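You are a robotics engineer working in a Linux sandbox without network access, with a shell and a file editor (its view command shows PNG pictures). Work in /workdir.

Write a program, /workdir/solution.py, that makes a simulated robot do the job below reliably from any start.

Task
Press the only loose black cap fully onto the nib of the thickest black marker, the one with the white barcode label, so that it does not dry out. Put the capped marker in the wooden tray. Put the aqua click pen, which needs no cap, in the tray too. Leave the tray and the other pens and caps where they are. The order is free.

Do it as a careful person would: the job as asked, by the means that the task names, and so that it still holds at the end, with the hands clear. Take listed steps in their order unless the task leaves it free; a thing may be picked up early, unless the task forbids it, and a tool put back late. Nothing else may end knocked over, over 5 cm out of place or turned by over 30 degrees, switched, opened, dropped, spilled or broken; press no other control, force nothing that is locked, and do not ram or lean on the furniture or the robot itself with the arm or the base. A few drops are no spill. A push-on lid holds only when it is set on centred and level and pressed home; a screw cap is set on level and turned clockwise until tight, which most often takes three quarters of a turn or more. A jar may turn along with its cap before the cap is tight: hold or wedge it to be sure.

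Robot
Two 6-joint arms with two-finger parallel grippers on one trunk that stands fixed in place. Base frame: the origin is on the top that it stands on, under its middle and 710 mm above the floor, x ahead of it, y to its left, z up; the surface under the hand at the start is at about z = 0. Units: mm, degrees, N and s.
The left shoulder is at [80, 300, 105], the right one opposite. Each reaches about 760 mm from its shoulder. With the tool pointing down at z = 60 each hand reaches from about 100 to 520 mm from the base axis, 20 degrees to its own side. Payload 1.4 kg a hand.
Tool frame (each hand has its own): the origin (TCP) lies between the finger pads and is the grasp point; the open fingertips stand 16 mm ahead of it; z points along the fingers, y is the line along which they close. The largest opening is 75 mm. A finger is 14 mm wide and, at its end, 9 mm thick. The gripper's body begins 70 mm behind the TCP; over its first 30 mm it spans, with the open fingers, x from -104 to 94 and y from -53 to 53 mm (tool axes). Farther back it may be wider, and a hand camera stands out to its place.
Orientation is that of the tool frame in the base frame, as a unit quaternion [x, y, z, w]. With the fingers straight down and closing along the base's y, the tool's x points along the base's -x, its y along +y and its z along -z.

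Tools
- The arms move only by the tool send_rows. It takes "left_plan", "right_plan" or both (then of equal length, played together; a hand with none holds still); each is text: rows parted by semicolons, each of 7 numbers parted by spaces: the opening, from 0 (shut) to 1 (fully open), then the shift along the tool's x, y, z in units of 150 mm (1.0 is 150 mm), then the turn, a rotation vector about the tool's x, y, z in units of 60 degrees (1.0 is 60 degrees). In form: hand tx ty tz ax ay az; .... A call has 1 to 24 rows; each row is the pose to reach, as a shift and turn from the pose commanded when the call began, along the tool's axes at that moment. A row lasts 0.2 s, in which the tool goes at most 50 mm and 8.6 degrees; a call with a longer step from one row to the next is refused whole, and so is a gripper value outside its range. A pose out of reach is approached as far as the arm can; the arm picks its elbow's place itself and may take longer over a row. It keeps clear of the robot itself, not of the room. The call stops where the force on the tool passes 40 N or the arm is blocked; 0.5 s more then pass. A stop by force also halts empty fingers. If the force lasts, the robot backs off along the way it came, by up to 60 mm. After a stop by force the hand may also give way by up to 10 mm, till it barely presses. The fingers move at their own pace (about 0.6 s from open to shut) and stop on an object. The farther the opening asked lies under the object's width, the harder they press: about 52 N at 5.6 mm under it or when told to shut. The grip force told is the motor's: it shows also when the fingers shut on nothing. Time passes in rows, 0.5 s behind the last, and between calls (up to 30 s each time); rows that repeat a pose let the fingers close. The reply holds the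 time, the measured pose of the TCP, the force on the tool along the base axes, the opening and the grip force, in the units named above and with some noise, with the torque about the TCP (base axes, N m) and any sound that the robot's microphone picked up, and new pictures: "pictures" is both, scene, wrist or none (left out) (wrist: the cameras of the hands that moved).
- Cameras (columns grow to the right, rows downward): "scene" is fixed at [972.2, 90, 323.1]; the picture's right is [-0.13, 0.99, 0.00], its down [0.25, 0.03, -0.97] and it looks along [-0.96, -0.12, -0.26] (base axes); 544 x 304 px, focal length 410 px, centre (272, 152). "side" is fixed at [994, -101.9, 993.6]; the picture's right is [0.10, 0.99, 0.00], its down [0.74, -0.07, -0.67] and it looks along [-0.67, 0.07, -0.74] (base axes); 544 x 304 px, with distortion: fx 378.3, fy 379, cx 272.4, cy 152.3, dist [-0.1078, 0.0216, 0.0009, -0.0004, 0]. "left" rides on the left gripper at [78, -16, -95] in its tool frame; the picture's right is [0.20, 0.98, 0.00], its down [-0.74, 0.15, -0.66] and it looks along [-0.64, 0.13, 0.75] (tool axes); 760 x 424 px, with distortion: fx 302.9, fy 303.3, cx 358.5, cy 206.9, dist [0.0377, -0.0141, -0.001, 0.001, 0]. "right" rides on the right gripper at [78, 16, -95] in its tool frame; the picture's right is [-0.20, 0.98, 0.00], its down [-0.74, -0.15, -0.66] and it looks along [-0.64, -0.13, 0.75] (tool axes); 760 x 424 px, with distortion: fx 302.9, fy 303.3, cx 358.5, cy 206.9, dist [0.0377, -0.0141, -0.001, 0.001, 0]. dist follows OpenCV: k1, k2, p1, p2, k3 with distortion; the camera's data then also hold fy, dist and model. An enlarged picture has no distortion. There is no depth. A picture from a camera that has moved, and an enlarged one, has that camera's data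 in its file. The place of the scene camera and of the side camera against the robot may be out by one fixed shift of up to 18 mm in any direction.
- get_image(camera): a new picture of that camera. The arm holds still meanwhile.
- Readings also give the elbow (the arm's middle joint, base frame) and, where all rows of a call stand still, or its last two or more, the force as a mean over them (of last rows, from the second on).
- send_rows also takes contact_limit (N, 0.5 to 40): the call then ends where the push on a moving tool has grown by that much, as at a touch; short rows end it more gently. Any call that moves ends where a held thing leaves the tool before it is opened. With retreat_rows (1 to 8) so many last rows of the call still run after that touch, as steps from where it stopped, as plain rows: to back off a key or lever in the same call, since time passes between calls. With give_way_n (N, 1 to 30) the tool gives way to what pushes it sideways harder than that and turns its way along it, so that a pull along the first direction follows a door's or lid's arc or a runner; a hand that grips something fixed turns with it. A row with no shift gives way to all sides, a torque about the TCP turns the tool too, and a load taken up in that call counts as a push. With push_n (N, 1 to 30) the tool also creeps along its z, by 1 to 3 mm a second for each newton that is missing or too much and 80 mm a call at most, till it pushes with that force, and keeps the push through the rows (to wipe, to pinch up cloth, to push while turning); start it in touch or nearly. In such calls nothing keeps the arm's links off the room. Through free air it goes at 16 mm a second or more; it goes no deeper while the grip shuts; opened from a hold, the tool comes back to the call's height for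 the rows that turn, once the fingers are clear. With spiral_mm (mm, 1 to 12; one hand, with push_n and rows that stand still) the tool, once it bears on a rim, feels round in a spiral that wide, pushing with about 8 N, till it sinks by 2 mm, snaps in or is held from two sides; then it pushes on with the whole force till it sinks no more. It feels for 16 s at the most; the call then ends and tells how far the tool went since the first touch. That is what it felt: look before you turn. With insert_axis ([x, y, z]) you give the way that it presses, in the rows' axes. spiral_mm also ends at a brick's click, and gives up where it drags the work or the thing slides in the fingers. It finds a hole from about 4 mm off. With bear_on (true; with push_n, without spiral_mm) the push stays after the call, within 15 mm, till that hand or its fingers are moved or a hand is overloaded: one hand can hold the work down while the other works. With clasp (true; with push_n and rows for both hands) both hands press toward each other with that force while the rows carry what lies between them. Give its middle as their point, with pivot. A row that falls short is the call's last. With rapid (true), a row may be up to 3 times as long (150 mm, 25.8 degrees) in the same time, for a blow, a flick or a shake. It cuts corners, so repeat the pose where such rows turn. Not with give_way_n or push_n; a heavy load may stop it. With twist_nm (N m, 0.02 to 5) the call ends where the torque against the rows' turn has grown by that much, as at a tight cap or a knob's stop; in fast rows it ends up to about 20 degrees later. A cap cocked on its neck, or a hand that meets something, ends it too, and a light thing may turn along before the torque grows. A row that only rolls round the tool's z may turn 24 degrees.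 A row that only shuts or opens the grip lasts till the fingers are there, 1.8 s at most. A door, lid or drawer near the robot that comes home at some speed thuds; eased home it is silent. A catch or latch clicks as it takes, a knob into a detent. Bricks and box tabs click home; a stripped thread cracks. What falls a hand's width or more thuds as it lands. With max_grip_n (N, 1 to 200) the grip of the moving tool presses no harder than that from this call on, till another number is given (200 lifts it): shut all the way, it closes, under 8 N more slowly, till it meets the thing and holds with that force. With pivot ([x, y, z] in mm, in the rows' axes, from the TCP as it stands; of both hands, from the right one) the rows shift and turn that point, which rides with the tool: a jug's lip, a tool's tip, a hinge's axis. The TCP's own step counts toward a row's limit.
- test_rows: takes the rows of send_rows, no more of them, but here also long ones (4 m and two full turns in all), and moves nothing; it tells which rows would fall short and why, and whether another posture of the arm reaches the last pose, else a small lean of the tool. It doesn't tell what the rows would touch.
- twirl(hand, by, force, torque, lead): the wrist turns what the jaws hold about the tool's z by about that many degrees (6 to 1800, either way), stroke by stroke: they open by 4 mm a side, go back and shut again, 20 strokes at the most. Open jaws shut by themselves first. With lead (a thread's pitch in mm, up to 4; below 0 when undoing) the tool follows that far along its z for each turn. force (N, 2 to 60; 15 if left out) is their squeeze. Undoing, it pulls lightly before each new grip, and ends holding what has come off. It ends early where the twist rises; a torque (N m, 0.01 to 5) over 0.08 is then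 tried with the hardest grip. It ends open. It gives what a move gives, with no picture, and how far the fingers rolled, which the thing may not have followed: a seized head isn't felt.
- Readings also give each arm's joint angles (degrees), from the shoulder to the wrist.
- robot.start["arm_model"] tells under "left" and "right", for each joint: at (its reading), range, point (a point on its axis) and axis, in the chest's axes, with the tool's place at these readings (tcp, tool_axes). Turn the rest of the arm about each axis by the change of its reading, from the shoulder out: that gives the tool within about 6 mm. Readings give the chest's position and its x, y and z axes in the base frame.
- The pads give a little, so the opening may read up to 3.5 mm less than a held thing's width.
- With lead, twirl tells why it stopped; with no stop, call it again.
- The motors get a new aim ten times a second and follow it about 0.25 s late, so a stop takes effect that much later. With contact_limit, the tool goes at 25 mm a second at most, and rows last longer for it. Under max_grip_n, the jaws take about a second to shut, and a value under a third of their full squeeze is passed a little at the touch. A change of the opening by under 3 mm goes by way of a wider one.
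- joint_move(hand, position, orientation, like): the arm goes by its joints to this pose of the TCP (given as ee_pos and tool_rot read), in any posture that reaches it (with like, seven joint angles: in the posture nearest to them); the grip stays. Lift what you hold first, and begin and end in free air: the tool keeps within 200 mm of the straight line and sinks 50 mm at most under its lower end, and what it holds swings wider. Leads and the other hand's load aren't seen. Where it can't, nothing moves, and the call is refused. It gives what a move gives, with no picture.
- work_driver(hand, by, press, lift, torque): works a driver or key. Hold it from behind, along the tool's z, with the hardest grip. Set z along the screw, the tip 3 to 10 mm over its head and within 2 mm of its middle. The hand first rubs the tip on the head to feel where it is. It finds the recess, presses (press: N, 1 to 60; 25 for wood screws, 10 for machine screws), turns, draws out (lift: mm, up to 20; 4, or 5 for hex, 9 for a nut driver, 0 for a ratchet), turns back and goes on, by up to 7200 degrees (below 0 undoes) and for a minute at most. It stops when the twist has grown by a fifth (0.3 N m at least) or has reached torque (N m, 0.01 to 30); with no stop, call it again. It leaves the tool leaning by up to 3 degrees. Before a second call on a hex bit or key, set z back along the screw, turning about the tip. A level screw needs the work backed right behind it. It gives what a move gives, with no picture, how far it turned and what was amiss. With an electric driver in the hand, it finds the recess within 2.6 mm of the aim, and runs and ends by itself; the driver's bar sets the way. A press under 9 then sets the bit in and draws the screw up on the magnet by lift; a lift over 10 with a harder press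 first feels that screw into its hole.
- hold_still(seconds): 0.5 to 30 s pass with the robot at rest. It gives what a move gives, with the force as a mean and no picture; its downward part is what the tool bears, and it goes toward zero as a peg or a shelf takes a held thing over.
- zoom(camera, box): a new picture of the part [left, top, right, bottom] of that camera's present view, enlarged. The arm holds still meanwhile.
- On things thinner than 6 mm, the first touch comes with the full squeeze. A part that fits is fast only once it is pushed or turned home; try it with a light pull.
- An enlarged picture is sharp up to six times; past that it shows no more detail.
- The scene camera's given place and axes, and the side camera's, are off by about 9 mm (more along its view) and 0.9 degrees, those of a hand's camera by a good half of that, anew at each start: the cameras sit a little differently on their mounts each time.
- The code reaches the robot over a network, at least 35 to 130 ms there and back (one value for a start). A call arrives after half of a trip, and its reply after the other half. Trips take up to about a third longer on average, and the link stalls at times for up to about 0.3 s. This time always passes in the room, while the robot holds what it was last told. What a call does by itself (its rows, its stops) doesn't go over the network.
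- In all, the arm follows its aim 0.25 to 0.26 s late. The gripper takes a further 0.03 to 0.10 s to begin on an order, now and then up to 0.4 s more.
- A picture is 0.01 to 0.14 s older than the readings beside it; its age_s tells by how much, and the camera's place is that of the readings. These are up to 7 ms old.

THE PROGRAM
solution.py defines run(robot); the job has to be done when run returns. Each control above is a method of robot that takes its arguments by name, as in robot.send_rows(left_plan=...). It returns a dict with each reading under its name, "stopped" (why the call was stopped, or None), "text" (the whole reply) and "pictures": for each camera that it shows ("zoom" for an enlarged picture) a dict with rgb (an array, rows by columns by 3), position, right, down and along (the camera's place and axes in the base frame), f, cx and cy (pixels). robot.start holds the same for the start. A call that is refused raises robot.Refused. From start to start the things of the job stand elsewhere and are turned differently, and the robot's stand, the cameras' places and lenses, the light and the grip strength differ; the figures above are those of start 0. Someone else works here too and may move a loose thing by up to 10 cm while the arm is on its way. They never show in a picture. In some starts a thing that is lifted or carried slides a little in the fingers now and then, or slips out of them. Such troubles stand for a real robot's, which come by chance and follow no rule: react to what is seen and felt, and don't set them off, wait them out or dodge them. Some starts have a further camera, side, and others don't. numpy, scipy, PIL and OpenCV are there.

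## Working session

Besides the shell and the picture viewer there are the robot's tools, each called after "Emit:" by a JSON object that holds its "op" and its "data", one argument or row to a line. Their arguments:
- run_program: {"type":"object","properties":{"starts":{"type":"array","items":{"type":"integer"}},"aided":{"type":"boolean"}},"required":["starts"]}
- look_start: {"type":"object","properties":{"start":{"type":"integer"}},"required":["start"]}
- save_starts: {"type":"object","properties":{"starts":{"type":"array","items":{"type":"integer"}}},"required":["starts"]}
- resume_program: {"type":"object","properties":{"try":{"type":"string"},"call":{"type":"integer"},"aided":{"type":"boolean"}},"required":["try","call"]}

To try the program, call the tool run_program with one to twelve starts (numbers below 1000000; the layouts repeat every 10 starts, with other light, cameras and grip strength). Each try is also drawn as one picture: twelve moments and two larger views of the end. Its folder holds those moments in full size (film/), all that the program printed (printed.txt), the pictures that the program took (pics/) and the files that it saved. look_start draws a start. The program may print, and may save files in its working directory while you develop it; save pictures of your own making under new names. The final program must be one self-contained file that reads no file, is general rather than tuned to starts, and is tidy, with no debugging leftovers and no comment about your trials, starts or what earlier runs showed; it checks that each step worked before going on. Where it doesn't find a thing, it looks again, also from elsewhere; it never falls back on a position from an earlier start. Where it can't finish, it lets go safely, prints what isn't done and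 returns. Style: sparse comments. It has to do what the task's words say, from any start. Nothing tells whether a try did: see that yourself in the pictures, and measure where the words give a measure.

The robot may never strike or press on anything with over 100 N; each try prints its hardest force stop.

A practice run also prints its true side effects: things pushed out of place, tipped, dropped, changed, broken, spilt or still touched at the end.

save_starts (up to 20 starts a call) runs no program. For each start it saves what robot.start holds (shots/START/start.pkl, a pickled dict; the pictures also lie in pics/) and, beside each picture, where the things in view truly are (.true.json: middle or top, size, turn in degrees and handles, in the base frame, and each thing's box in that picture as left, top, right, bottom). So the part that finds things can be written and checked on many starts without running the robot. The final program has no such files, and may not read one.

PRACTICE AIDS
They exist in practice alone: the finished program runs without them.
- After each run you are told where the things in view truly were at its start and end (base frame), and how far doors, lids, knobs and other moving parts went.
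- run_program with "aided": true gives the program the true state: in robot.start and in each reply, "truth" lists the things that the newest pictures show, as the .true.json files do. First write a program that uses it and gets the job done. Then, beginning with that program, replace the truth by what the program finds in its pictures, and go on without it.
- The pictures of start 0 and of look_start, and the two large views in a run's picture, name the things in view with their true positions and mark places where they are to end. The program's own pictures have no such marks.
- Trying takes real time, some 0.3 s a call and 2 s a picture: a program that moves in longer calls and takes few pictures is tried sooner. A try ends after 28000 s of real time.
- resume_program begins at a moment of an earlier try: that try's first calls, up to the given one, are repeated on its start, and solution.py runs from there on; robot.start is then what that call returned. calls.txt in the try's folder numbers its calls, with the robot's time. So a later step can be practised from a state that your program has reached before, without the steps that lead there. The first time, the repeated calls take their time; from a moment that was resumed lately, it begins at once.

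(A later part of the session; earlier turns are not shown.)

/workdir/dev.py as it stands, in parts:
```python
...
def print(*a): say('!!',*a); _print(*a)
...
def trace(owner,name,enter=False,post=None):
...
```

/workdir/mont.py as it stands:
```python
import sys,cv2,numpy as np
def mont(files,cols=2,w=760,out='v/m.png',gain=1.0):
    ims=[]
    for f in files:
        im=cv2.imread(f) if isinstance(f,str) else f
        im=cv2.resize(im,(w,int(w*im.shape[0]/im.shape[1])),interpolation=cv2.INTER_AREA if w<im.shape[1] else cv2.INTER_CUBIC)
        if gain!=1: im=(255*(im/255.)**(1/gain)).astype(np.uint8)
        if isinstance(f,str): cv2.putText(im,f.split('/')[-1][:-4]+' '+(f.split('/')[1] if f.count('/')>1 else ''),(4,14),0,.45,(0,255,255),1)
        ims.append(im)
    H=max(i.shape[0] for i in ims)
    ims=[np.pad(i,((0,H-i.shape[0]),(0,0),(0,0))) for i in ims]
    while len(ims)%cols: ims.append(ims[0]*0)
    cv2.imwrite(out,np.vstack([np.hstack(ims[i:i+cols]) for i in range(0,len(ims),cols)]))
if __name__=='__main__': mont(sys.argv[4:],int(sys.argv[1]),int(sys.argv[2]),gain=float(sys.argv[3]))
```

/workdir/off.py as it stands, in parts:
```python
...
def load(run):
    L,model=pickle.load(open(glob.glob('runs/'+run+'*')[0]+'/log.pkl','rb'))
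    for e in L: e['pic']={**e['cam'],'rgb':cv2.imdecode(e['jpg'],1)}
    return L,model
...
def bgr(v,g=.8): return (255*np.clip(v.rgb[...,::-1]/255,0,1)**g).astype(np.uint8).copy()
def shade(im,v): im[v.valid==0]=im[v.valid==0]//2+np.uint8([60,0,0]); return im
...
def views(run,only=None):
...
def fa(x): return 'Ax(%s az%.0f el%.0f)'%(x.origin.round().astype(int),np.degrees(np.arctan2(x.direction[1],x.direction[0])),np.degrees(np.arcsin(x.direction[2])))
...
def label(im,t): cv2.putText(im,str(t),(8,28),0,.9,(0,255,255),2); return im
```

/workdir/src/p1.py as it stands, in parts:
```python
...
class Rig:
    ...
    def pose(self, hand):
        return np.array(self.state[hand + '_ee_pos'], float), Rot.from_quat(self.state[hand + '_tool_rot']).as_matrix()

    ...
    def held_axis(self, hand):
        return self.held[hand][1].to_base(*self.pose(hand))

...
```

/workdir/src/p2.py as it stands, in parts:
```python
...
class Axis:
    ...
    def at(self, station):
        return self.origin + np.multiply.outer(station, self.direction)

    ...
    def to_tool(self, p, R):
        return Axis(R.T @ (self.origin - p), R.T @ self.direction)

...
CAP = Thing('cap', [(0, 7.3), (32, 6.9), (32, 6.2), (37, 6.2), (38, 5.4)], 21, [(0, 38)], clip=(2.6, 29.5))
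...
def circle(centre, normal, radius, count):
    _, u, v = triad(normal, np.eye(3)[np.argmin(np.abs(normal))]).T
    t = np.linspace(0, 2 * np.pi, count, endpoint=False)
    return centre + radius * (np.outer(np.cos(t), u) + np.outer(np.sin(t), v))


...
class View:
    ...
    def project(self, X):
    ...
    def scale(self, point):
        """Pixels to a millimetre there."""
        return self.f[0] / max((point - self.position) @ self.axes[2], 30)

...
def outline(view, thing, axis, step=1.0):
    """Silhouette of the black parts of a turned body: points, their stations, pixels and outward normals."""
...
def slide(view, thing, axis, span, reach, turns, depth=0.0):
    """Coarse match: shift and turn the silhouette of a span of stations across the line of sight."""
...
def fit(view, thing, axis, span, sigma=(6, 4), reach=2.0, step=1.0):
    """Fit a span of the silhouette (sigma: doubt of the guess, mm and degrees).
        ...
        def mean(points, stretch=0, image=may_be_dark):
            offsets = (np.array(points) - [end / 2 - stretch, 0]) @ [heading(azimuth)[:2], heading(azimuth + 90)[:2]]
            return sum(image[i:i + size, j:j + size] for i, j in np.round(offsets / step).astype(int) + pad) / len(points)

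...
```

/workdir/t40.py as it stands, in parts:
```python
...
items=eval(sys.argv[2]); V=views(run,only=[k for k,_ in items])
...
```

```bash
cd /workdir && cat > t41.py <<'E'
import glob,re,sys
for d in sorted(glob.glob('runs/'+sys.argv[1]+'*')):
    try: L=open(d+'/trace.txt').read().split('\n')
    except: continue
    gap=hold=cap=first=nib=None; c0=None
    for l in L:
        if '> pick cap' in l: hold=re.search(r'Ax\((.*?)\)',l).group(1); gap='?'; c0=None
        if gap=='?' and 'grip right 0' in l: gap=re.search(r'gap ([\d.]+)',l).group(1)
        if 'see_cap True' in l:
            cap=re.search(r'Ax\((.*?)\)',l).group(1); c0=c0 or cap
        if 'see_nib True' in l: nib=re.search(r'off (\[.*?\])',l).group(1); first=None
        if 'drive to 22 F0' in l and first is None: first=re.search(r'depth (.*?) ang',l).group(1)
        if 'drive to' in l: last=re.search(r'depth (.*?) ang',l).group(1)
        if 'grip right 42' in l or 'Setback: the nib missed' in l: print(d[5:].replace('start',''),'gap',gap,'|',re.sub(r' +',' ',f'{hold} | {c0} | {cap} | {nib} | {first} | {last}'))
E
python3 t41.py 034; python3 t41.py 028; python3 t41.py 030; sed -n 140,330p src/p2.py
```

```text
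034_52 gap 15.5 | [20 0 15] az-180 el-15 | [22 -1 12] az180 el-13 | [24 1 7] az-180 el-13 | [-0.1 0.1 0.5] | 20.0 off [-0.3 -0.7 1.3] | 28.2 off [-0.4 -0.6 1.7]
034_54 gap 15.2 | [20 0 15] az-180 el-15 | [22 0 12] az-178 el-14 | [25 0 7] az-179 el-14 | [ 0.1 0.2 -0.2] | 20.6 off [-0.6 -0.2 2.2] | 29.1 off [-0.7 1.2 2.8]
034_55 gap 15.2 | [20 0 15] az-180 el-15 | [21 0 12] az-178 el-15 | [23 1 7] az-179 el-15 | [ 0. 0. -0.1] | 19.8 off [-0.4 -1.2 1.4] | 28.4 off [-0.7 -1.4 2.6]
034_56 gap 15.0 | [20 0 15] az-180 el-15 | [20 -1 11] az-180 el-14 | [20 0 10] az-178 el-15 | [-0. -0.2 0.1] | 19.9 off [ 0.3 -1.8 -0.8] | 27.7 off [ 0.7 -1.2 -2.6]
034_57 gap 15.5 | [20 0 15] az-180 el-15 | [22 -1 12] az180 el-14 | [25 1 7] az-180 el-14 | [-0. -0.4 0.1] | 20.7 off [-0.6 -1.1 2.5] | 28.6 off [-0.7 0.5 2.6]
034_58 gap 15.1 | [20 0 15] az-180 el-15 | [19 0 9] az-178 el-10 | [22 0 4] az-179 el-11 | [ 0.2 0.7 -1.2] | 4.2 off [-0. 0.1 0. ] | 6.2 off [-0.2 0.2 0.8]
034_58 gap 15.1 | [20 0 15] az-180 el-15 | [19 0 9] az-178 el-10 | [22 0 4] az-179 el-12 | [-0. 0.1 0.2] | 17.7 off [-0.5 -0.9 2.4] | 29.6 off [-0.6 -1.3 3.2]
034_59 gap 14.9 | [20 0 15] az-180 el-15 | [21 -1 11] az-179 el-13 | [24 0 6] az-179 el-13 | [-0.2 0.6 1. ] | 19.7 off [-0.5 -0.3 2.3] | 29.3 off [-0.8 -2.2 3.4]
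034_60 gap 15.1 | [20 0 15] az-180 el-15 | [20 0 9] az-178 el-10 | [22 0 4] az-179 el-11 | [-0. -0.3 0.2] | 18.2 off [-0.5 -0.1 2.5] | 29.7 off [-0.8 -1.3 4. ]
034_61 gap 15.1 | [20 0 15] az-180 el-15 | [18 -1 12] az-179 el-9 | [23 1 4] az-179 el-9 | [ 0. -0.4 -0.2] | 4.0 off [ 0.5 -0.3 -3.1] | 5.8 off [ 0.5 -0.3 -2.8]
034_61 gap 15.1 | [20 0 15] az-180 el-15 | [18 -1 12] az-179 el-9 | [23 0 5] az-179 el-9 | [ 0.1 -0.1 -0.9] | 20.7 off [-0.3 -0.3 2.2] | 28.9 off [-0.5 -0. 3. ]
034_71 gap 13.5 | [20 0 15] az-180 el-15 | [24 0 12] az-180 el-13 | [27 1 7] az179 el-13 | [-0.1 -0.7 0.5] | 21.3 off [-0.4 -0.8 1.7] | 30.5 off [-0.6 -0.4 2.4]
034_93 gap 14.8 | [21 0 9] az-180 el0 | [24 1 0] az-179 el4 | [24 0 0] az-179 el4 | [ 0. -0.7 0. ] | 20.0 off [ 0.1 -0.4 1.8] | 30.2 off [ 0.2 -0.6 2.8]
028_42 gap 13.9 | [20 0 15] az-180 el-15 | [22 1 12] az-179 el-14 | [24 1 7] az-180 el-14 | [-0.2 -0.1 0.7] | None | 30.6 off [-0.7 -0.9 2.8]
028_44 gap 15.6 | [20 0 15] az-180 el-15 | [21 -1 10] az179 el-14 | [24 0 5] az180 el-14 | [-0.2 -0.1 0.8] | None | 28.7 off [-0.9 -0.3 3.5]
028_45 gap 15.0 | [20 0 15] az-180 el-15 | [20 0 12] az-180 el-15 | [23 1 7] az-179 el-15 | [ 0.1 -0.5 -0.2] | None | 29.1 off [-0.9 -2.4 3.4]
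028_46 gap 15.2 | [20 0 15] az-180 el-15 | [22 -1 11] az-180 el-12 | [25 0 5] az-180 el-13 | [-0. -0.9 0.1] | None | 30.5 off [-1. 0.6 4.3]
028_47 gap 15.6 | [20 0 15] az-180 el-15 | [20 -1 12] az179 el-15 | [23 0 8] az-180 el-15 | [ 0.1 -0.1 -0.5] | None | 28.4 off [-0.9 -0.2 3.4]
028_48 gap 14.6 | [20 0 15] az-180 el-15 | [22 0 9] az-180 el-10 | [25 1 4] az-179 el-11 | [-0.1 0.5 0.6] | None | 31.1 off [-1.1 -1.1 6.2]
028_49 gap 15.1 | [20 0 15] az-180 el-15 | [20 0 14] az-179 el-15 | [21 0 11] az180 el-15 | [ 0. -0.7 -0. ] | None | 32.4 off [-0.1 0.5 0.4]
028_50 gap 15.5 | [20 0 15] az-180 el-15 | [21 -1 11] az180 el-12 | [21 -1 11] az179 el-13 | [ 0. -0.1 -0. ] | None | 28.4 off [-0.1 -0.2 0.5]
028_51 gap 14.9 | [20 0 15] az-180 el-15 | [21 0 10] az-180 el-11 | [21 -1 10] az-180 el-12 | [-0.1 0.3 0.5] | None | 27.7 off [ 0.1 1.8 -0.4]
028_73 gap 15.2 | [21 0 9] az-180 el0 | [24 -1 6] az-178 el4 | [26 1 2] az-179 el2 | [ 0. -0.2 0. ] | None | 30.4 off [0.1 0.8 3.5]
030_42 gap 15.0 | [20 0 15] az-180 el-15 | [23 0 12] az-180 el-12 | [25 1 6] az-179 el-13 | [ 0.1 0.3 -0.3] | None | 28.1 off [-0.9 -0.7 3.9]
030_49 gap 15.2 | [20 0 15] az-180 el-15 | [22 -1 11] az-180 el-14 | [25 1 6] az-179 el-15 | [-0. -0.1 0.1] | None | 30.6 off [-1. -2.7 4.1]
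030_51 gap 15.0 | [20 0 15] az-180 el-15 | [21 -1 10] az-179 el-11 | [24 1 5] az-179 el-11 | [ 0. 0.4 -0.2] | None | 8.7 off [ 0.4 -0.7 -2.1]
030_51 gap 15.0 | [20 0 15] az-180 el-15 | [21 -1 10] az-179 el-11 | [24 1 5] az-179 el-11 | [-0.1 -0.2 0.5] | None | 30.2 off [-0.8 -0.4 3.9]
    def brightness(self):
        return np.percentile(self.rgb[::3, ::3].max(2)[self.valid[::3, ::3] > 0], 65)

    def smooth(self):
        return cv2.GaussianBlur(self.rgb, (0, 0), 1.0) + 5

    def wood(self):
        r, g, b = cv2.split(self.smooth())
        return ((r > 1.33 * b) & (g > 1.12 * b) & (r > 1.05 * g) & (r < 1.6 * g) & (r > .2 * self.brightness())).astype(np.float32)

    def aqua(self):
        r, g, b = cv2.split(self.smooth())
        return np.log(np.minimum(g, b) / r) * ((b < 1.25 * g) & (g > .3 * self.brightness()))

    def clutter(self):
        """Whatever is not bare table; glare and soft shadows do not count."""
        rgb, bright = self.smooth(), self.brightness()
        value = np.minimum(rgb.max(2), bright)
        dent = cv2.morphologyEx(value, cv2.MORPH_BLACKHAT, np.ones((9, 9), np.uint8))
        return ((dent > .16 * bright) | (value < .35 * bright) | (rgb.max(2) > 1.3 * rgb.min(2))).astype(np.float32)


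def slopes(grey, sigma):
    """Gradient of log brightness, scaled so that a sharp step reads its full height."""
    log = cv2.GaussianBlur(np.log(grey + 15), (0, 0), sigma)
    return [cv2.Sobel(log, cv2.CV_32F, *order) * np.float32(np.hypot(sigma, .8) * 2.5 / 8) for order in ((1, 0), (0, 1))]


def best_shift(gradient, uv, normals, reach, stride=1):
    """The pixel shift that lays an outline best onto dark-to-light steps, and its score."""
    gx, gy = (np.pad(g, reach + 1) for g in gradient)
    k = np.arange(-reach, reach + 1, stride)
    du, dv = (m.ravel() for m in np.meshgrid(k, k))
    u, v = np.round(uv).astype(int).T[..., None] + reach + 1
    score = np.clip(gx[v + dv, u + du] * normals[:, :1] + gy[v + dv, u + du] * normals[:, 1:], -.3, .7).mean(0)
    i = np.argmax(score)
    return np.array([du[i], dv[i]]), score[i]


def mount_error(view, p, R, gap):
    """Shift of a hand's camera, in the tool frame, that puts the fingertips where they show."""
    log = cv2.GaussianBlur(np.log(view.grey + 15), (0, 0), .8)
    k = np.arange(-34, 34.1, .5)
    shifts = np.stack(np.meshgrid(k, k), -1).reshape(-1, 2)
    tips, seen = [], []
    for side in (1, -1):
        tip, root = (p + R @ [x, side * (gap / 2 + y), z] for x, y, z in ((6, 1, 15.5), (0, 3, 0)))
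        apex = view.project(tip)
        inward = unit(view.project(root) - apex)

        def patch(points):
            uv = apex + shifts[:, None] + np.array(points) @ [inward, [inward[1], -inward[0]]]
            return map_coordinates(log, [uv[..., 1], uv[..., 0]], order=1, mode='nearest').mean(1)

        around = [patch([(t, flank * (5 + .5 * t)) for t in (3, 8, 14)]) for flank in (1, -1)]
        inside = [patch([(2, 0)]), patch([(t, 0) for t in (6, 10, 16, 24)]), patch([(t, 0) for t in (34, 44, 54)])]
        above = patch([(-2, -1.5), (-2, 0), (-2, 1.5)])
        score = np.min(around + [above], 0) - np.max(inside, 0)
        best = np.argmax(score + .5 * (above - inside[0]))
        if score[best] < .2:
            return None
        tips.append(tip)
        seen.append(apex + shifts[best])
    found = least_squares(lambda t: (view.project(np.array(tips) - R @ t) - seen).ravel(), np.zeros(3))
    return found.x if norm(found.fun) < 6 and norm(found.x) < 20 else None


# ---------------------------------------------------------------- finding black things

def outline(view, thing, axis, step=1.0):
    """Silhouette of the black parts of a turned body: points, their stations, pixels and outward normals."""
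    a, to_camera = axis.direction, view.position - axis.origin
    _, u, n = triad(a, to_camera).T
    X, T, S = [], [], []
    for (s0, r0), (s1, r1) in zip(thing.profile[:-1], thing.profile[1:]):
        if s1 - s0 < 2:
            continue
        s, slope = np.arange(s0 + .5 * step, s1 - .3, step), (r1 - r0) / (s1 - s0)
        r = r0 + slope * (s - s0)
        cos = np.clip((r + slope * (to_camera @ a - s)) / (to_camera @ u), -1, 1)
        for side in (1, -1):
            m = np.outer(cos, u) + side * np.outer(np.sqrt(1 - cos ** 2), n)
            X.append(axis.at(s) + r[:, None] * m)
            T.append(a + slope * m)
            S.append(s)
    spokes = circle(0, a, 1, 32 if step >= 1 else 64)
    rings = [axis.at(s) + r * spokes for s, r in thing.profile]
    for (s, r), ring in zip(thing.profile, rings):
        every = 1 if r > 4 else 4
        X.append(ring[::every])
        T.append(np.cross(a, spokes)[::every])
        S.append(np.full(len(X[-1]), s))
    X, T, S = np.vstack(X), np.vstack(T), np.concatenate(S)
    uv = view.project(X)
    d = view.project(X + .05 * T) - uv
    N = np.stack([d[:, 1], -d[:, 0]], 1) / (np.linalg.norm(d, axis=1, keepdims=True) + 1e-12)
    N *= np.sign(np.sum(N * (uv - view.project(axis.at(S))), 1))[:, None]
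    probe = uv + N * .35 * view.scale(axis.at(thing.length / 2))
    flat = [view.project(ring).astype(np.float32) for ring in rings]
    keep = view.sees(uv, 3) & np.any([(S >= first) & (S <= last) for first, last in thing.black], 0)
    for pair in zip(flat, flat[1:]):
        hull = cv2.convexHull(np.vstack(pair), clockwise=False)[:, 0]
        edge, rel = np.roll(hull, -1, 0) - hull, probe[:, None] - hull
        keep &= (edge[:, 0] * rel[..., 1] - edge[:, 1] * rel[..., 0] < 0).any(1)
    return X[keep], S[keep], uv[keep], N[keep]


def find_edges(view, uv, N, reach, flank):
    """Offset along N of the best dark-to-light step, and its contrast over so many pixels to either side."""
    side = int(2 * flank)
    t = np.arange(-2 * np.ceil(reach) - 2 - side, 2 * np.ceil(reach) + 3 + side) / 2
    line, along = uv[:, None] + t[:, None] * N[:, None], np.stack([N[:, 1], -N[:, 0]], 1)[:, None]
    grey = sum(map_coordinates(view.grey, np.moveaxis(line + k * along, -1, 0)[::-1], order=1, mode='nearest')
               for k in (-1, 0, 1)) / 3
    slope, t = grey[:, side + 2:2 - side] - grey[:, side - 2:-side - 2], t[side:-side]
    peak = (slope >= np.roll(slope, 1, 1)) & (slope >= np.roll(slope, -1, 1))
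    peak[:, [0, -1]] = False
    contrast, broad = (peak * np.log((grey[:, side + k:grey.shape[1] - side + k] + 15) / (grey[:, side - k:-side - k] + 15))
                       for k in (4, side))
    i, k = np.arange(len(uv)), np.clip(np.argmax(contrast * np.exp(-.5 * (t / reach) ** 2), 1), 1, len(t) - 2)
    before, top, after = slope[i, k - 1], slope[i, k], slope[i, k + 1]
    offset = t[k] + .25 * np.clip((after - before) / np.maximum(2 * top - before - after, 1e-6), -1, 1)
    return offset, np.minimum(np.maximum(contrast, broad), 2.5 * contrast)[i, k]


def slide(view, thing, axis, span, reach, turns, depth=0.0):
    """Coarse match: shift and turn the silhouette of a span of stations across the line of sight."""
    middle = np.mean(span)
    sight = unit(axis.at(middle) - view.position)
    centre = axis.at(middle) + depth * sight
    px = view.scale(centre)
    gradient = [g * view.valid for g in slopes(view.grey, max(.5 * px, .8))]
    best = -1, axis
    for degrees in turns:
        direction = turn(sight, degrees) @ axis.direction
        _, S, uv, N = outline(view, thing, Axis.through(centre, direction, middle), 1.5)
        use = (S >= span[0]) & (S <= span[1])
        if use.sum() >= 10:
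            shift, score = best_shift(gradient, uv[use], N[use], int(reach * px), max(1, int(.6 * px)))
            point = view.position + view.ray(view.project(centre) + shift) * norm(centre - view.position)
            if score > best[0]:
                best = score, Axis.through(point, direction, middle)
    return best[1]


def fit(view, thing, axis, span, sigma=(6, 4), reach=2.0, step=1.0):
    """Fit a span of the silhouette (sigma: doubt of the guess, mm and degrees).

    Returns the axis, and for the outline points in view their stations and whether each found its edge.
    """
    middle = np.mean(span)
    centre0, direction0 = centre, direction = axis.at(middle), axis.direction
    px = view.scale(centre)
    prior = 1 / np.r_[np.full(3, sigma[0]), np.full(2, np.radians(sigma[1])), 1, 1] ** 2
    clip = np.zeros(2)
    for window in np.geomspace(max(reach * px, 2.5), 2.0, 7):
        X, S, uv, N = outline(view, thing, Axis.through(centre, direction, middle), step)
        X, S, uv, N = (v[(S >= span[0]) & (S <= span[1])] for v in (X, S, uv, N))
        if len(X) < 12:
            return axis, np.zeros(1), np.zeros(1, bool)
        # A clip may widen either flank.
        flank = (X - centre) @ np.cross(direction, view.position - centre)
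        on_clip = np.stack([flank > 0, flank < 0], 1) * ((S > thing.clip[0]) & (S < thing.clip[1]))[:, None] * px
        offset, contrast = find_edges(view, uv + N * (on_clip @ clip)[:, None], N, window, max(2, 2 * px))
        sways = circle(0, direction, 1, 4)[:2]
        moves = list(np.eye(3)) + [np.cross(np.cross(direction, sway), X - centre) for sway in sways]
        J = np.column_stack([np.sum((view.project(X + 1e-3 * m) - uv) * N, 1) * 1e3 for m in moves] + [on_clip])
        back, x = np.r_[centre0 - centre, sways @ direction0, -clip], np.zeros(7)
        for scale in np.geomspace(window, max(window / 6, .4), 5):
            w = np.clip((contrast - .15) / .35, 0, 1) / (1 + ((offset - J @ x) / scale) ** 2) ** 2 / max(scale, .8) ** 2
            x = np.linalg.solve(J.T @ (J * w[:, None]) + np.diag(prior), J.T @ (w * offset) + prior * back)
        centre, direction = centre + x[:3], unit(direction + x[3:5] @ sways)
        clip = np.clip(clip + x[5:], 0, 2.6)
        prior[5:] = 1
        prior[5 + np.argmin(clip)] = 1e4 if window < 3.5 else 1
    good = (np.abs(offset - J @ x) < max(1.0, .25 * px)) & (contrast > .25)
    return Axis.through(centre, direction, middle), S, good


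def black_candidates(view, thing, centre, half, count):
    """Match a top-down template of the thing over a square of the table; best (score, axis) first."""
    step = 1.5
    light = np.maximum(view.rgb.max(2) / view.brightness(), .7 * view.wood())
    grid, value, seen = view.plan(light.astype(np.float32), centre, half, thing.radius, step)
    # On and beside the arms' grey foot plates, only what is darker still counts.
    plate = (grid[..., 0] < 125) & (np.abs(grid[..., 1]) > 170)
    ground = cv2.morphologyEx(value, cv2.MORPH_CLOSE, np.ones((17, 17), np.uint8))
    value[plate] /= np.clip(1.3 * ground[plate], .3, 1)
    pad, size = int(thing.length / step), len(grid)
    dark, seen = np.pad(np.clip((.55 - value) / .2, 0, 1), pad), np.pad(seen, pad)
    # What is not seen gets the benefit of the doubt.
```

```bash
cd /workdir && cat > t42.py <<'E'
from off import *
run=sys.argv[1]; pics=eval(sys.argv[2])
V=views(run,pics); ims=[]
for i in pics:
    v=V[i-1]; p,R=v.rig.pose('right'); cap=v.rig.held_axis('right')
    a=slide(v,CAP,cap,(0,20),4,(-8,0,8)); a,S,good=fit(v,CAP,a,(0,20),(3,6),1.5,.5)
    print(i,v.e['box'].round(),'px/mm %.1f'%v.scale(cap.origin),fa(cap.to_tool(p,R)),'->',a.to_tool(p,R).origin,'good %.2f'%good.mean(),'gap',v.rig.gap('right'),len(good))
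    im=bgr(v,.45); k=760/ (v.scale(cap.origin)*36)
    c=v.project(a.at(8)); M=np.array([[k,0,380-k*c[0]],[0,k,250-k*c[1]]])
    im=cv2.warpAffine(shade(im,v),M,(760,500),flags=cv2.INTER_CUBIC)
    X,S,uv,N=outline(v,CAP,a,.5)
    for u,s in zip(uv,S):
        if s<=20: cv2.circle(im,tuple(np.round(M@np.r_[u,1]).astype(int)),1,(0,255,0),-1)
    ims.append(label(im,i))
cv2.imwrite('v/m.png',cv2.resize(np.vstack([np.hstack(ims[i:i+2]) for i in range(0,len(ims),2)]),None,fx=.85,fy=.85,interpolation=cv2.INTER_AREA))
E
python3 t42.py 034_start58 "[49,50,51,55]"
```

```text
49 [247.  98. 490. 233.] px/mm 7.6 Ax([20  0 15] az-180 el-15) -> [17.1 -0.6 13.2] good 0.85 gap 15.1 65
50 [105.   0. 599. 275.] px/mm 3.9 Ax([19  0  9] az-178 el-10) -> [22.1 -0.1  4.2] good 0.98 gap 15.1 60
51 [157.   0. 541. 214.] px/mm 5.3 Ax([22  0  4] az-179 el-11) -> [22.1 -0.   3.7] good 0.97 gap 15.1 60
55 [157.   0. 542. 214.] px/mm 5.3 Ax([22  0  4] az-179 el-11) -> [22.2  0.2  3.7] good 0.92 gap 15.1 59
```

View /workdir/v/m.png

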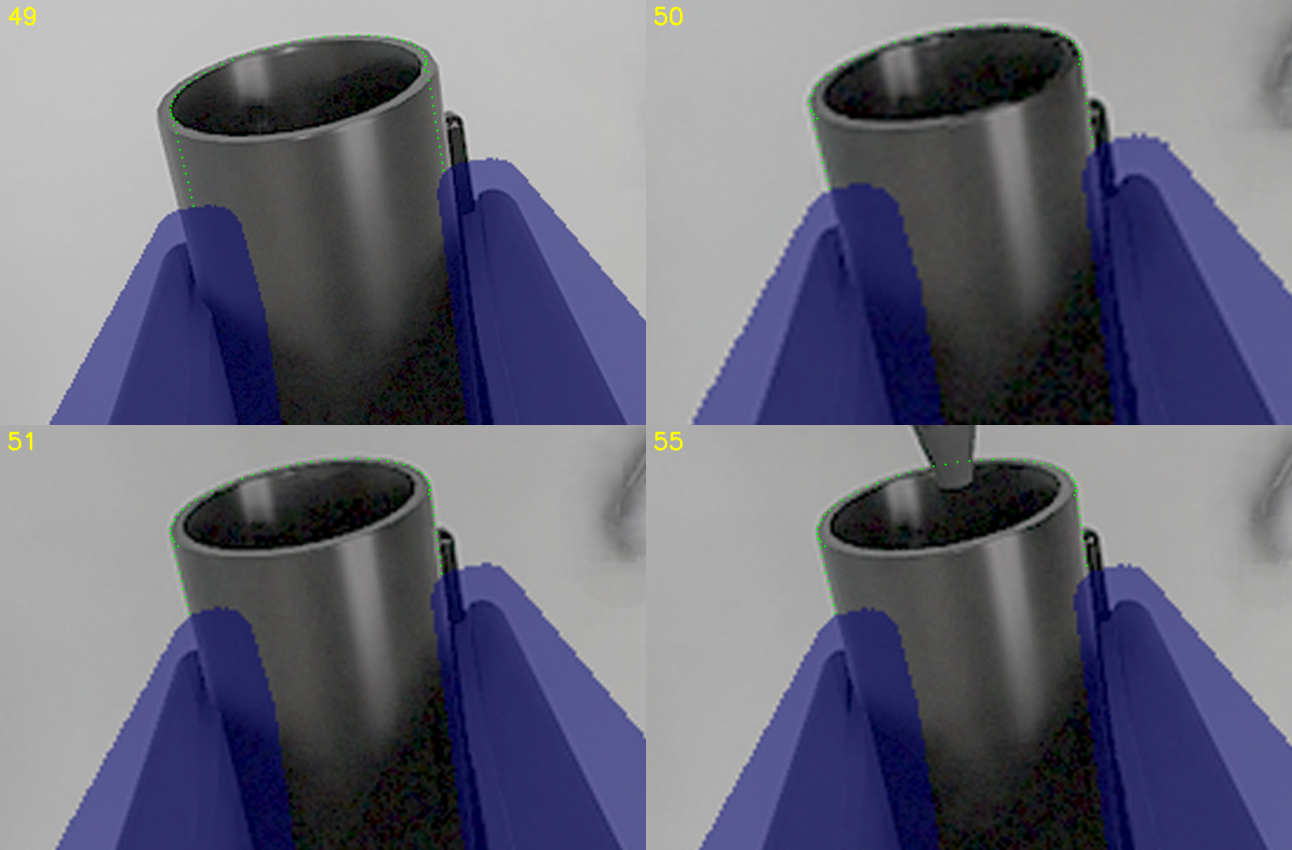

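```bash
cd /workdir && ls shots | tr '\n' ' '; python3 - <<'E'
import json,glob
seen=set()
for f in sorted(glob.glob('shots/*/pics/*scene*.true.json'))[:12]:
    d=json.load(open(f))
    L=d if isinstance(d,list) else d.get('things',d)
    for t in L:
        if 'thick' in t.get('name',''): print(f.split('/')[1],{k:v for k,v in t.items() if k!='box'})
E
cat t40.py; sed -n 330,494p src/p2.py
```

```text
0 1 10 11 12 13 14 15 16 17 18 19 2 3 4 5 6 7 8 9 0 {'name': 'thick black marker', 'centre': [180.0, 169.0, 8.0], 'size': [16.0, 16.0, 122.0], 'yaw': -180.0, 'tilt': 90, 'foot_top_z': [0.0, 16.0]}
1 {'name': 'thick black marker', 'centre': [180.0, 219.0, 8.0], 'size': [16.0, 16.0, 122.0], 'yaw': -180.0, 'tilt': 90, 'foot_top_z': [0.0, 16.0]}
10 {'name': 'thick black marker', 'centre': [180.0, 169.0, 8.0], 'size': [16.0, 16.0, 122.0], 'yaw': -180.0, 'tilt': 90, 'foot_top_z': [0.0, 16.0]}
11 {'name': 'thick black marker', 'centre': [180.0, 219.0, 8.0], 'size': [16.0, 16.0, 122.0], 'yaw': -180.0, 'tilt': 90, 'foot_top_z': [0.0, 16.0]}
12 {'name': 'thick black marker', 'centre': [180.0, 169.0, 8.0], 'size': [16.0, 16.0, 122.0], 'yaw': -180.0, 'tilt': 90, 'foot_top_z': [0.0, 16.0]}
13 {'name': 'thick black marker', 'centre': [130.0, 169.0, 8.0], 'size': [16.0, 16.0, 122.0], 'yaw': -180.0, 'tilt': 90, 'foot_top_z': [0.0, 16.0]}
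14 {'name': 'thick black marker', 'centre': [180.0, 119.0, 8.0], 'size': [16.0, 16.0, 122.0], 'yaw': -180.0, 'tilt': 90, 'foot_top_z': [0.0, 16.0]}
15 {'name': 'thick black marker', 'centre': [180.0, 169.0, 8.0], 'size': [16.0, 16.0, 122.0], 'yaw': -180.0, 'tilt': 90, 'foot_top_z': [0.0, 16.0]}
16 {'name': 'thick black marker', 'centre': [180.0, 169.0, 8.0], 'size': [16.0, 16.0, 122.0], 'yaw': -180.0, 'tilt': 90, 'foot_top_z': [0.0, 16.0]}
17 {'name': 'thick black marker', 'centre': [180.0, 169.0, 8.0], 'size': [16.0, 16.0, 122.0], 'yaw': -180.0, 'tilt': 90, 'foot_top_z': [0.0, 16.0]}
18 {'name': 'thick black marker', 'centre': [180.0, 169.0, 8.0], 'size': [16.0, 16.0, 122.0], 'yaw': -180.0, 'tilt': 90, 'foot_top_z': [0.0, 16.0]}
19 {'name': 'thick black marker', 'centre': [180.0, 169.0, 8.0], 'size': [16.0, 16.0, 122.0], 'yaw': -180.0, 'tilt': 90, 'foot_top_z': [0.0, 16.0]}
from off import *
run=sys.argv[1]; ims=[]
items=eval(sys.argv[2]); V=views(run,only=[k for k,_ in items])
for k,a in items:
    v=V[k-1]; im=shade(bgr(v,.5),v); th=THINGS[sys.argv[3]] if len(sys.argv)>3 else MARKER
    if a:
        q,b=match(v,th,ax(*a),8); X,S,uv,N=outline(v,th,b); _,S2,good=fit(v,th,b,(0,th.length),(10,4))
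        for u,g in zip(uv,good): cv2.circle(im,tuple(np.round(u).astype(int)),1,(0,255,0) if g else (0,0,255),-1)
        print(k,round(q,2),fa(b),im.shape)
    ims.append(label(im,k))
mont(ims,2,760)
    # What is not seen gets the benefit of the doubt.
    may_be_dark, may_be_light = np.where(seen, dark, np.float32(.55)), np.where(seen, 1 - .7 * dark, np.float32(.88))

    def rails(first, last, spacing, beyond, sides):
        return [(s, side * max(np.interp(s, *thing.profile.T) + beyond, 0))
                for s in np.arange(first, last, spacing) for side in sides]

    (front, *rear), end = thing.black, thing.length
    best, azimuths = np.zeros_like(value), np.zeros_like(value)
    for azimuth in np.arange(0, 360 if rear else 180, 5):
        def mean(points, stretch=0, image=may_be_dark):
            offsets = (np.array(points) - [end / 2 - stretch, 0]) @ [heading(azimuth)[:2], heading(azimuth + 90)[:2]]
            return sum(image[i:i + size, j:j + size] for i, j in np.round(offsets / step).astype(int) + pad) / len(points)

        def clear(points, stretch=0):
            return mean(points, stretch, may_be_light)

        score = mean(rails(front[0] + 4, front[1] - 2, 4, -2, (-1, 0, 1))) * clear([(-6, t) for t in (-4, 0, 4)])
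        score *= clear(rails(0, end, 5, 6, [1])) * clear(rails(0, end, 5, 6, [-1]))
        beyond = [(end + 7, t) for t in (-4, 0, 4)]
        if rear:
            tail = rails(rear[0][0] + 3, end - 2, 3, -2.5, (-1, 0, 1))
            score *= np.max([(.3 + .7 * mean(tail, k)) * clear(beyond, k) for k in (-8, -4, 0, 4, 8)], 0)
            score *= 1 - .2 * mean(rails(front[1] + 6, front[1] + 36, 6, -9, [1]))
        else:
            score *= clear(beyond)
        azimuths[score > best] = azimuth
        best = np.maximum(best, score)
    found = []
    for _ in range(count):
        i = np.unravel_index(np.argmax(best), best.shape)
        found.append((best[i], Axis.through(grid[i], heading(azimuths[i]), end / 2)))
        best[np.linalg.norm(grid - grid[i], axis=-1) < 20] = 0
    return found


def match(view, thing, axis, reach=4.0):
    """Fit the whole thing near a guess. Returns the share of its black outline that is borne out, and the axis."""
    whole, best = (0, thing.length), (0.0, axis)
    for depth in (0, -11, 11, -22, 22)[:5 if reach > 20 else 3]:
        guess = slide(view, thing, axis, whole, reach, (-6, -3, 0, 3, 6), depth)
        fitted, S, good = fit(view, thing, guess, whole, (10, 4))
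        shares = [good[(S >= first) & (S <= last)] for first, last in thing.black]
        quality = sum(map(np.sum, shares)) / max(sum(map(len, shares)), 70)
        if quality > best[0]:
            best = quality, fitted
        if quality > .88:
            break
    return best


def black_sightings(view, thing, centre, half):
    found = []
    for score, axis in black_candidates(view, thing, centre, half, 4):
        if score > .35:
            quality, fitted = best_match(view, thing, axis)
            found.append((max(quality, .62 * score), fitted if quality > .55 else axis))
    return found


def best_match(view, thing, axis, reach=4.0):
    """As match, with the thing tried both ways round; it has to lie on the table."""
    quality, axis = max((match(view, thing, guess, reach) for guess in (axis, axis.flipped(thing.length))), key=lambda m: m[0])
    at_rest = abs(axis.at(thing.length / 2)[2] - thing.radius) < 30 and abs(axis.direction[2]) < .35
    return quality * at_rest, axis


# ---------------------------------------------------------------- finding coloured things

def pen_sightings(view, centre, half):
    """Long aqua patches; the colour is strong near the tip and fades towards the button."""
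    grid, tint, seen = view.plan(view.aqua(), centre, half + 50, PEN.radius, 1.0, slant=2.6)
    tint = (tint - np.median(np.r_[tint[seen & (np.abs(tint) < .15)], 0])) * seen
    mask = cv2.morphologyEx((tint > .065).astype(np.uint8), cv2.MORPH_CLOSE, np.ones((5, 5), np.uint8))
    count, labels, stats, _ = cv2.connectedComponentsWithStats(mask)
    found = []
    for k in range(1, count):
        if not 100 < stats[k, cv2.CC_STAT_AREA] < 2600 or np.sum(tint[labels == k] > .14) < 25:
            continue
        points = grid[labels == k]
        middle = points.mean(0)
        direction = level(np.linalg.svd(points - middle, full_matrices=False)[2][0])
        along, width = (points - middle) @ direction, 3.5 * np.std((points - middle) @ np.cross(UP, direction))
        if 3.5 < width < 22 and 2.5 * width < np.ptp(along) < 150:
            ends = np.array([along.min(), along.max()])
            beyond = np.round((middle + np.outer(ends + [-4, 4], direction) - grid[0, 0])[:, :2]).astype(int)
            whole = seen[tuple(np.clip(beyond, 0, len(seen) - 1).T)]
            if whole.sum() == 1:
                ends += ~whole * np.array([-1, 1]) * max(PEN_TINTED - np.ptp(along), 0)
            found.append((min(.45 + np.ptp(along) / 170, 1), Axis.through(middle + direction * ends.mean(), direction, PEN.grip)))
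    return found


def tray_sightings(view, centre, half):
    """Match the tray's footprint; where the picture leaves its place open, the one nearest to centre wins."""
    step = 4.0
    wood = view.wood()
    grid, share, seen = view.plan(wood, centre, half + 130, TRAY.radius, step, slant=2.4)
    k = np.arange(-36, 37) * step
    offsets = np.stack(np.meshgrid(k, k, [0], indexing='ij'), -1)[:, :, 0]
    best = .15, None
    for azimuth in range(0, 180, 4):
        outside = np.maximum(np.abs(offsets @ heading(azimuth)) - TRAY.length / 2,
                             np.abs(offsets @ heading(azimuth + 90)) - TRAY_WIDTH / 2) - 4
        score = sum(cv2.filter2D(signal * seen, -1, region / np.sum(outside < 0), borderType=cv2.BORDER_CONSTANT)
                    for signal, region in ((1.6 * share - .6, outside < 0), (-share, (outside > 3) & (outside < 26))))
        score -= 3e-4 * np.linalg.norm(grid - at_height(centre, TRAY.radius), axis=-1)
        i = np.unravel_index(np.argmax(score), score.shape)
        if score[i] > best[0]:
            best = score[i], Axis.through(grid[i], heading(azimuth), TRAY.grip)
    return [fit_tray(view, wood, best[1])] if best[1] else []


def fit_tray(view, wood, axis):
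    """Fit the tray's box to the rim of the wood-coloured region. Returns the share of that rim on it, and the axis."""
    box = np.array([(x, y, z) for x in (-1, 1) for y in (-1, 1) for z in (-1, 1)]) * [TRAY.length / 2, TRAY_WIDTH / 2, TRAY.radius]
    frame = np.column_stack([axis.direction, np.cross(UP, axis.direction), UP])

    def placed(x):
        return axis.at(TRAY.grip) + x[:3], Rot.from_rotvec(x[3:], degrees=True).as_matrix() @ frame

    def beyond(x, uv):
        """Distance of pixels outside the box's silhouette."""
        middle, R = placed(x)
        corners = view.project(middle + box @ R.T)
        on_hull = cv2.convexHull(corners.astype(np.float32), returnPoints=False)[:, 0]
        hull = corners[on_hull]
        edge = np.roll(hull, -1, 0) - hull
        normals = np.c_[edge[:, 1], -edge[:, 0]] / (np.linalg.norm(edge, axis=1, keepdims=True) + 1e-9)
        normals *= np.sign(np.sum(normals * (hull - hull.mean(0)), 1))[:, None]
        return np.sum((uv[:, None] - hull) * normals, 2).max(1) / view.scale(middle)

    mask = cv2.morphologyEx((wood * view.valid).astype(np.uint8), cv2.MORPH_OPEN, np.ones((5, 5), np.uint8))
    contours = [c[:, 0] for c in cv2.findContours(mask, cv2.RETR_EXTERNAL, cv2.CHAIN_APPROX_NONE)[0] if len(c) > 60]
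    x = np.zeros(6)
    rim = np.vstack(contours + [np.zeros((1, 2))])[::4].astype(np.float32)
    rim = rim[beyond(x, rim) < 30]
    if len(rim) > 30:
        # Things in the tray cut bays into the region; only its convex outline counts.
        hull = cv2.convexHull(rim)
        outer = np.array([cv2.pointPolygonTest(hull, point, True) < 5 for point in rim.tolist()])
        rim = rim[outer & np.all([view.sees(rim + step) for step in ((5, 0), (-5, 0), (0, 5), (0, -5))], 0)]
    if len(rim) < 30:
        return 0.0, axis
    doubt = np.array([30, 30, 8, 3, 3, 10])
    for scale in (8, 4, 2, 1.5):
        weights = 1 / (1 + (beyond(x, rim) / scale) ** 2) / np.sqrt(len(rim) / 40)
        x = least_squares(lambda y: np.r_[beyond(y, rim) * weights, y / doubt], x, x_scale=doubt).x
    middle, R = placed(x)
    probes = np.array([(a, b, 1) for a in np.linspace(-1, 1, 7) for b in (-1, 0, 1)]) * box[-1]
    in_view = view.sees(view.project(middle + probes @ R.T)).mean()
    return np.mean(np.abs(beyond(x, rim)) < 3) * min(.5 + in_view, 1), Axis.through(middle, R[:, 0], TRAY.grip)


def sightings(view, thing, centre, half):
    """What may be the thing within a square of the table: (quality, axis), best first."""
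    if thing is TRAY:
        found = tray_sightings(view, centre, half)
    elif thing is PEN:
        found = pen_sightings(view, centre, half)
    else:
        found = black_sightings(view, thing, centre, half)
    places = [(quality, axis, axis.at(thing.grip)) for quality, axis in found]
    return sorted(((quality, axis) for quality, axis, (x, y, _) in places if 40 < x < 680 and abs(y) < 500),
                  key=lambda sighting: -sighting[0])
```

```bash
cd /workdir && python3 - <<'E'
import json,glob
seen=set()
for f in sorted(glob.glob('shots/*/pics/*.true.json')):
    d=json.load(open(f))
    L=d if isinstance(d,list) else d.get('things',d)
    for t in L:
        if 'thick marker cap' in t.get('name',''):
            k=str({k:v for k,v in t.items() if k not in('box','centre')})
            if k not in seen: seen.add(k); print(f.split('/')[1],k,t['centre'])
E
ls -la runs/034*/log.pkl runs/028*/log.pkl runs/030*/log.pkl 2>/dev/null | awk '{print $5,$9}' | tr '\n' ' '
```

```text
16491254 runs/028_start44/log.pkl 15045687 runs/028_start45/log.pkl 17636048 runs/028_start46/log.pkl 15916528 runs/028_start47/log.pkl 15679850 runs/028_start48/log.pkl 19960647 runs/028_start50/log.pkl 18015357 runs/028_start73/log.pkl 17189763 runs/030_start42/log.pkl 16525612 runs/030_start49/log.pkl 18183231 runs/030_start51/log.pkl 17223582 runs/034_start52/log.pkl 16113356 runs/034_start54/log.pkl 17951915 runs/034_start55/log.pkl 16172022 runs/034_start56/log.pkl 15972586 runs/034_start57/log.pkl 32588698 runs/034_start58/log.pkl 15708754 runs/034_start59/log.pkl 15925929 runs/034_start60/log.pkl 19210873 runs/034_start61/log.pkl 15119070 runs/034_start71/log.pkl 7551994 runs/034_start83/log.pkl 15490552 runs/034_start93/log.pkl 
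```

```bash
cd /workdir && python3 - <<'E'
import json,glob
seen=set()
for f in sorted(glob.glob('shots/*/pics/*.true.json')+glob.glob('runs/00[1-6]*/pics/*.true.json')):
    d=json.load(open(f))
    L=d if isinstance(d,list) else d.get('things',d)
    for t in L:
        if 'cap' in t.get('name',''):
            k=t['name']+str(t.get('size'))
            if k not in seen: seen.add(k); print(f.split('/')[1],k,t.get('centre'))
E
grep -l -r "thick marker cap" --include=*.json --include=*.txt . 2>/dev/null | head -5
```

```text
0 long double marker cap[11.0, 12.0, 42.0] [302.0, 283.0, 6.0]
0 white gel pen cap[11.0, 9.0, 44.0] [340.0, 156.0, 4.0]
1 long grey twin marker cap[10.0, 11.0, 40.0] [363.0, 177.0, 12.0]
1 long red twin marker cap[11.0, 9.0, 40.0] [362.0, 184.0, 5.0]
./runs/002_start0/printed.txt
./runs/003_start2/printed.txt
./runs/004_start2/printed.txt
```

```bash
cd /workdir && grep -h -o "thick marker cap.\{0,160\}" runs/002_start0/printed.txt runs/003_start2/printed.txt | head -4; python3 - <<'E'
import json,glob
for f in sorted(glob.glob('shots/[0-3]/pics/*.true.json')):
    d=json.load(open(f))
    L=d if isinstance(d,list) else d.get('things',d)
    print(f,len(L),[ (t['name'],t['size']) for t in L if 'cap' in t['name']][:8])
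E
```

```text
thick marker cap', 'centre': [201.0, -61.0, 7.0], 'size': [17.0, 15.0, 38.0], 'yaw': -90.0, 'tilt': 91, 'foot_top_z': [-1.0, 15.0]}, {'name': 'white gel pen', 'centre': [286.0,
thick marker cap', 'centre': [201.0, -61.0, 7.0], 'size': [17.0, 15.0, 38.0], 'yaw': -90.0, 'tilt': 91, 'foot_top_z': [-1.0, 15.0]}, {'name': 'short grey twin marker cap', 'cen
thick marker cap', [254.0, -81.0, 125.0], -90.0, 92)]
shots/0/pics/000_left.true.json 16 [('long double marker cap', [11.0, 12.0, 42.0]), ('white gel pen cap', [11.0, 9.0, 44.0])]
shots/0/pics/000_right.true.json 16 [('long double marker cap', [11.0, 12.0, 42.0]), ('white gel pen cap', [11.0, 9.0, 44.0])]
shots/0/pics/000_scene.true.json 16 [('long double marker cap', [11.0, 12.0, 42.0]), ('white gel pen cap', [11.0, 9.0, 44.0])]
shots/0/pics/000_side.true.json 16 [('long double marker cap', [11.0, 12.0, 42.0]), ('white gel pen cap', [11.0, 9.0, 44.0])]
shots/1/pics/000_left.true.json 16 [('long double marker cap', [11.0, 12.0, 42.0]), ('white gel pen cap', [11.0, 9.0, 44.0]), ('long grey twin marker cap', [10.0, 11.0, 40.0]), ('long red twin marker cap', [11.0, 9.0, 40.0])]
shots/1/pics/000_right.true.json 16 [('long double marker cap', [11.0, 12.0, 42.0]), ('white gel pen cap', [11.0, 9.0, 44.0]), ('long grey twin marker cap', [10.0, 11.0, 40.0]), ('long red twin marker cap', [11.0, 9.0, 40.0])]
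shots/1/pics/000_scene.true.json 16 [('long double marker cap', [11.0, 12.0, 42.0]), ('white gel pen cap', [11.0, 9.0, 44.0]), ('long grey twin marker cap', [10.0, 11.0, 40.0]), ('long red twin marker cap', [11.0, 9.0, 40.0])]
shots/1/pics/000_side.true.json 16 [('long double marker cap', [11.0, 12.0, 42.0]), ('white gel pen cap', [11.0, 9.0, 44.0]), ('long grey twin marker cap', [10.0, 11.0, 40.0]), ('long red twin marker cap', [11.0, 9.0, 40.0])]
shots/2/pics/000_left.true.json 16 [('long double marker cap', [11.0, 12.0, 42.0]), ('white gel pen cap', [11.0, 9.0, 44.0])]
shots/2/pics/000_right.true.json 16 [('long double marker cap', [11.0, 12.0, 42.0]), ('white gel pen cap', [11.0, 9.0, 44.0])]
shots/2/pics/000_scene.true.json 16 [('long double marker cap', [11.0, 12.0, 42.0]), ('white gel pen cap', [11.0, 9.0, 44.0])]
shots/2/pics/000_side.true.json 16 [('long double marker cap', [11.0, 12.0, 42.0]), ('white gel pen cap', [11.0, 9.0, 44.0])]
shots/3/pics/000_left.true.json 16 [('long double marker cap', [11.0, 12.0, 42.0]), ('long grey twin marker cap', [10.0, 11.0, 40.0])]
shots/3/pics/000_right.true.json 16 [('long double marker cap', [11.0, 12.0, 42.0]), ('long grey twin marker cap', [10.0, 11.0, 40.0])]
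shots/3/pics/000_scene.true.json 16 [('long double marker cap', [11.0, 12.0, 42.0]), ('long grey twin marker cap', [10.0, 11.0, 40.0])]
shots/3/pics/000_side.true.json 16 [('long double marker cap', [11.0, 12.0, 42.0]), ('long grey twin marker cap', [10.0, 11.0, 40.0])]
```

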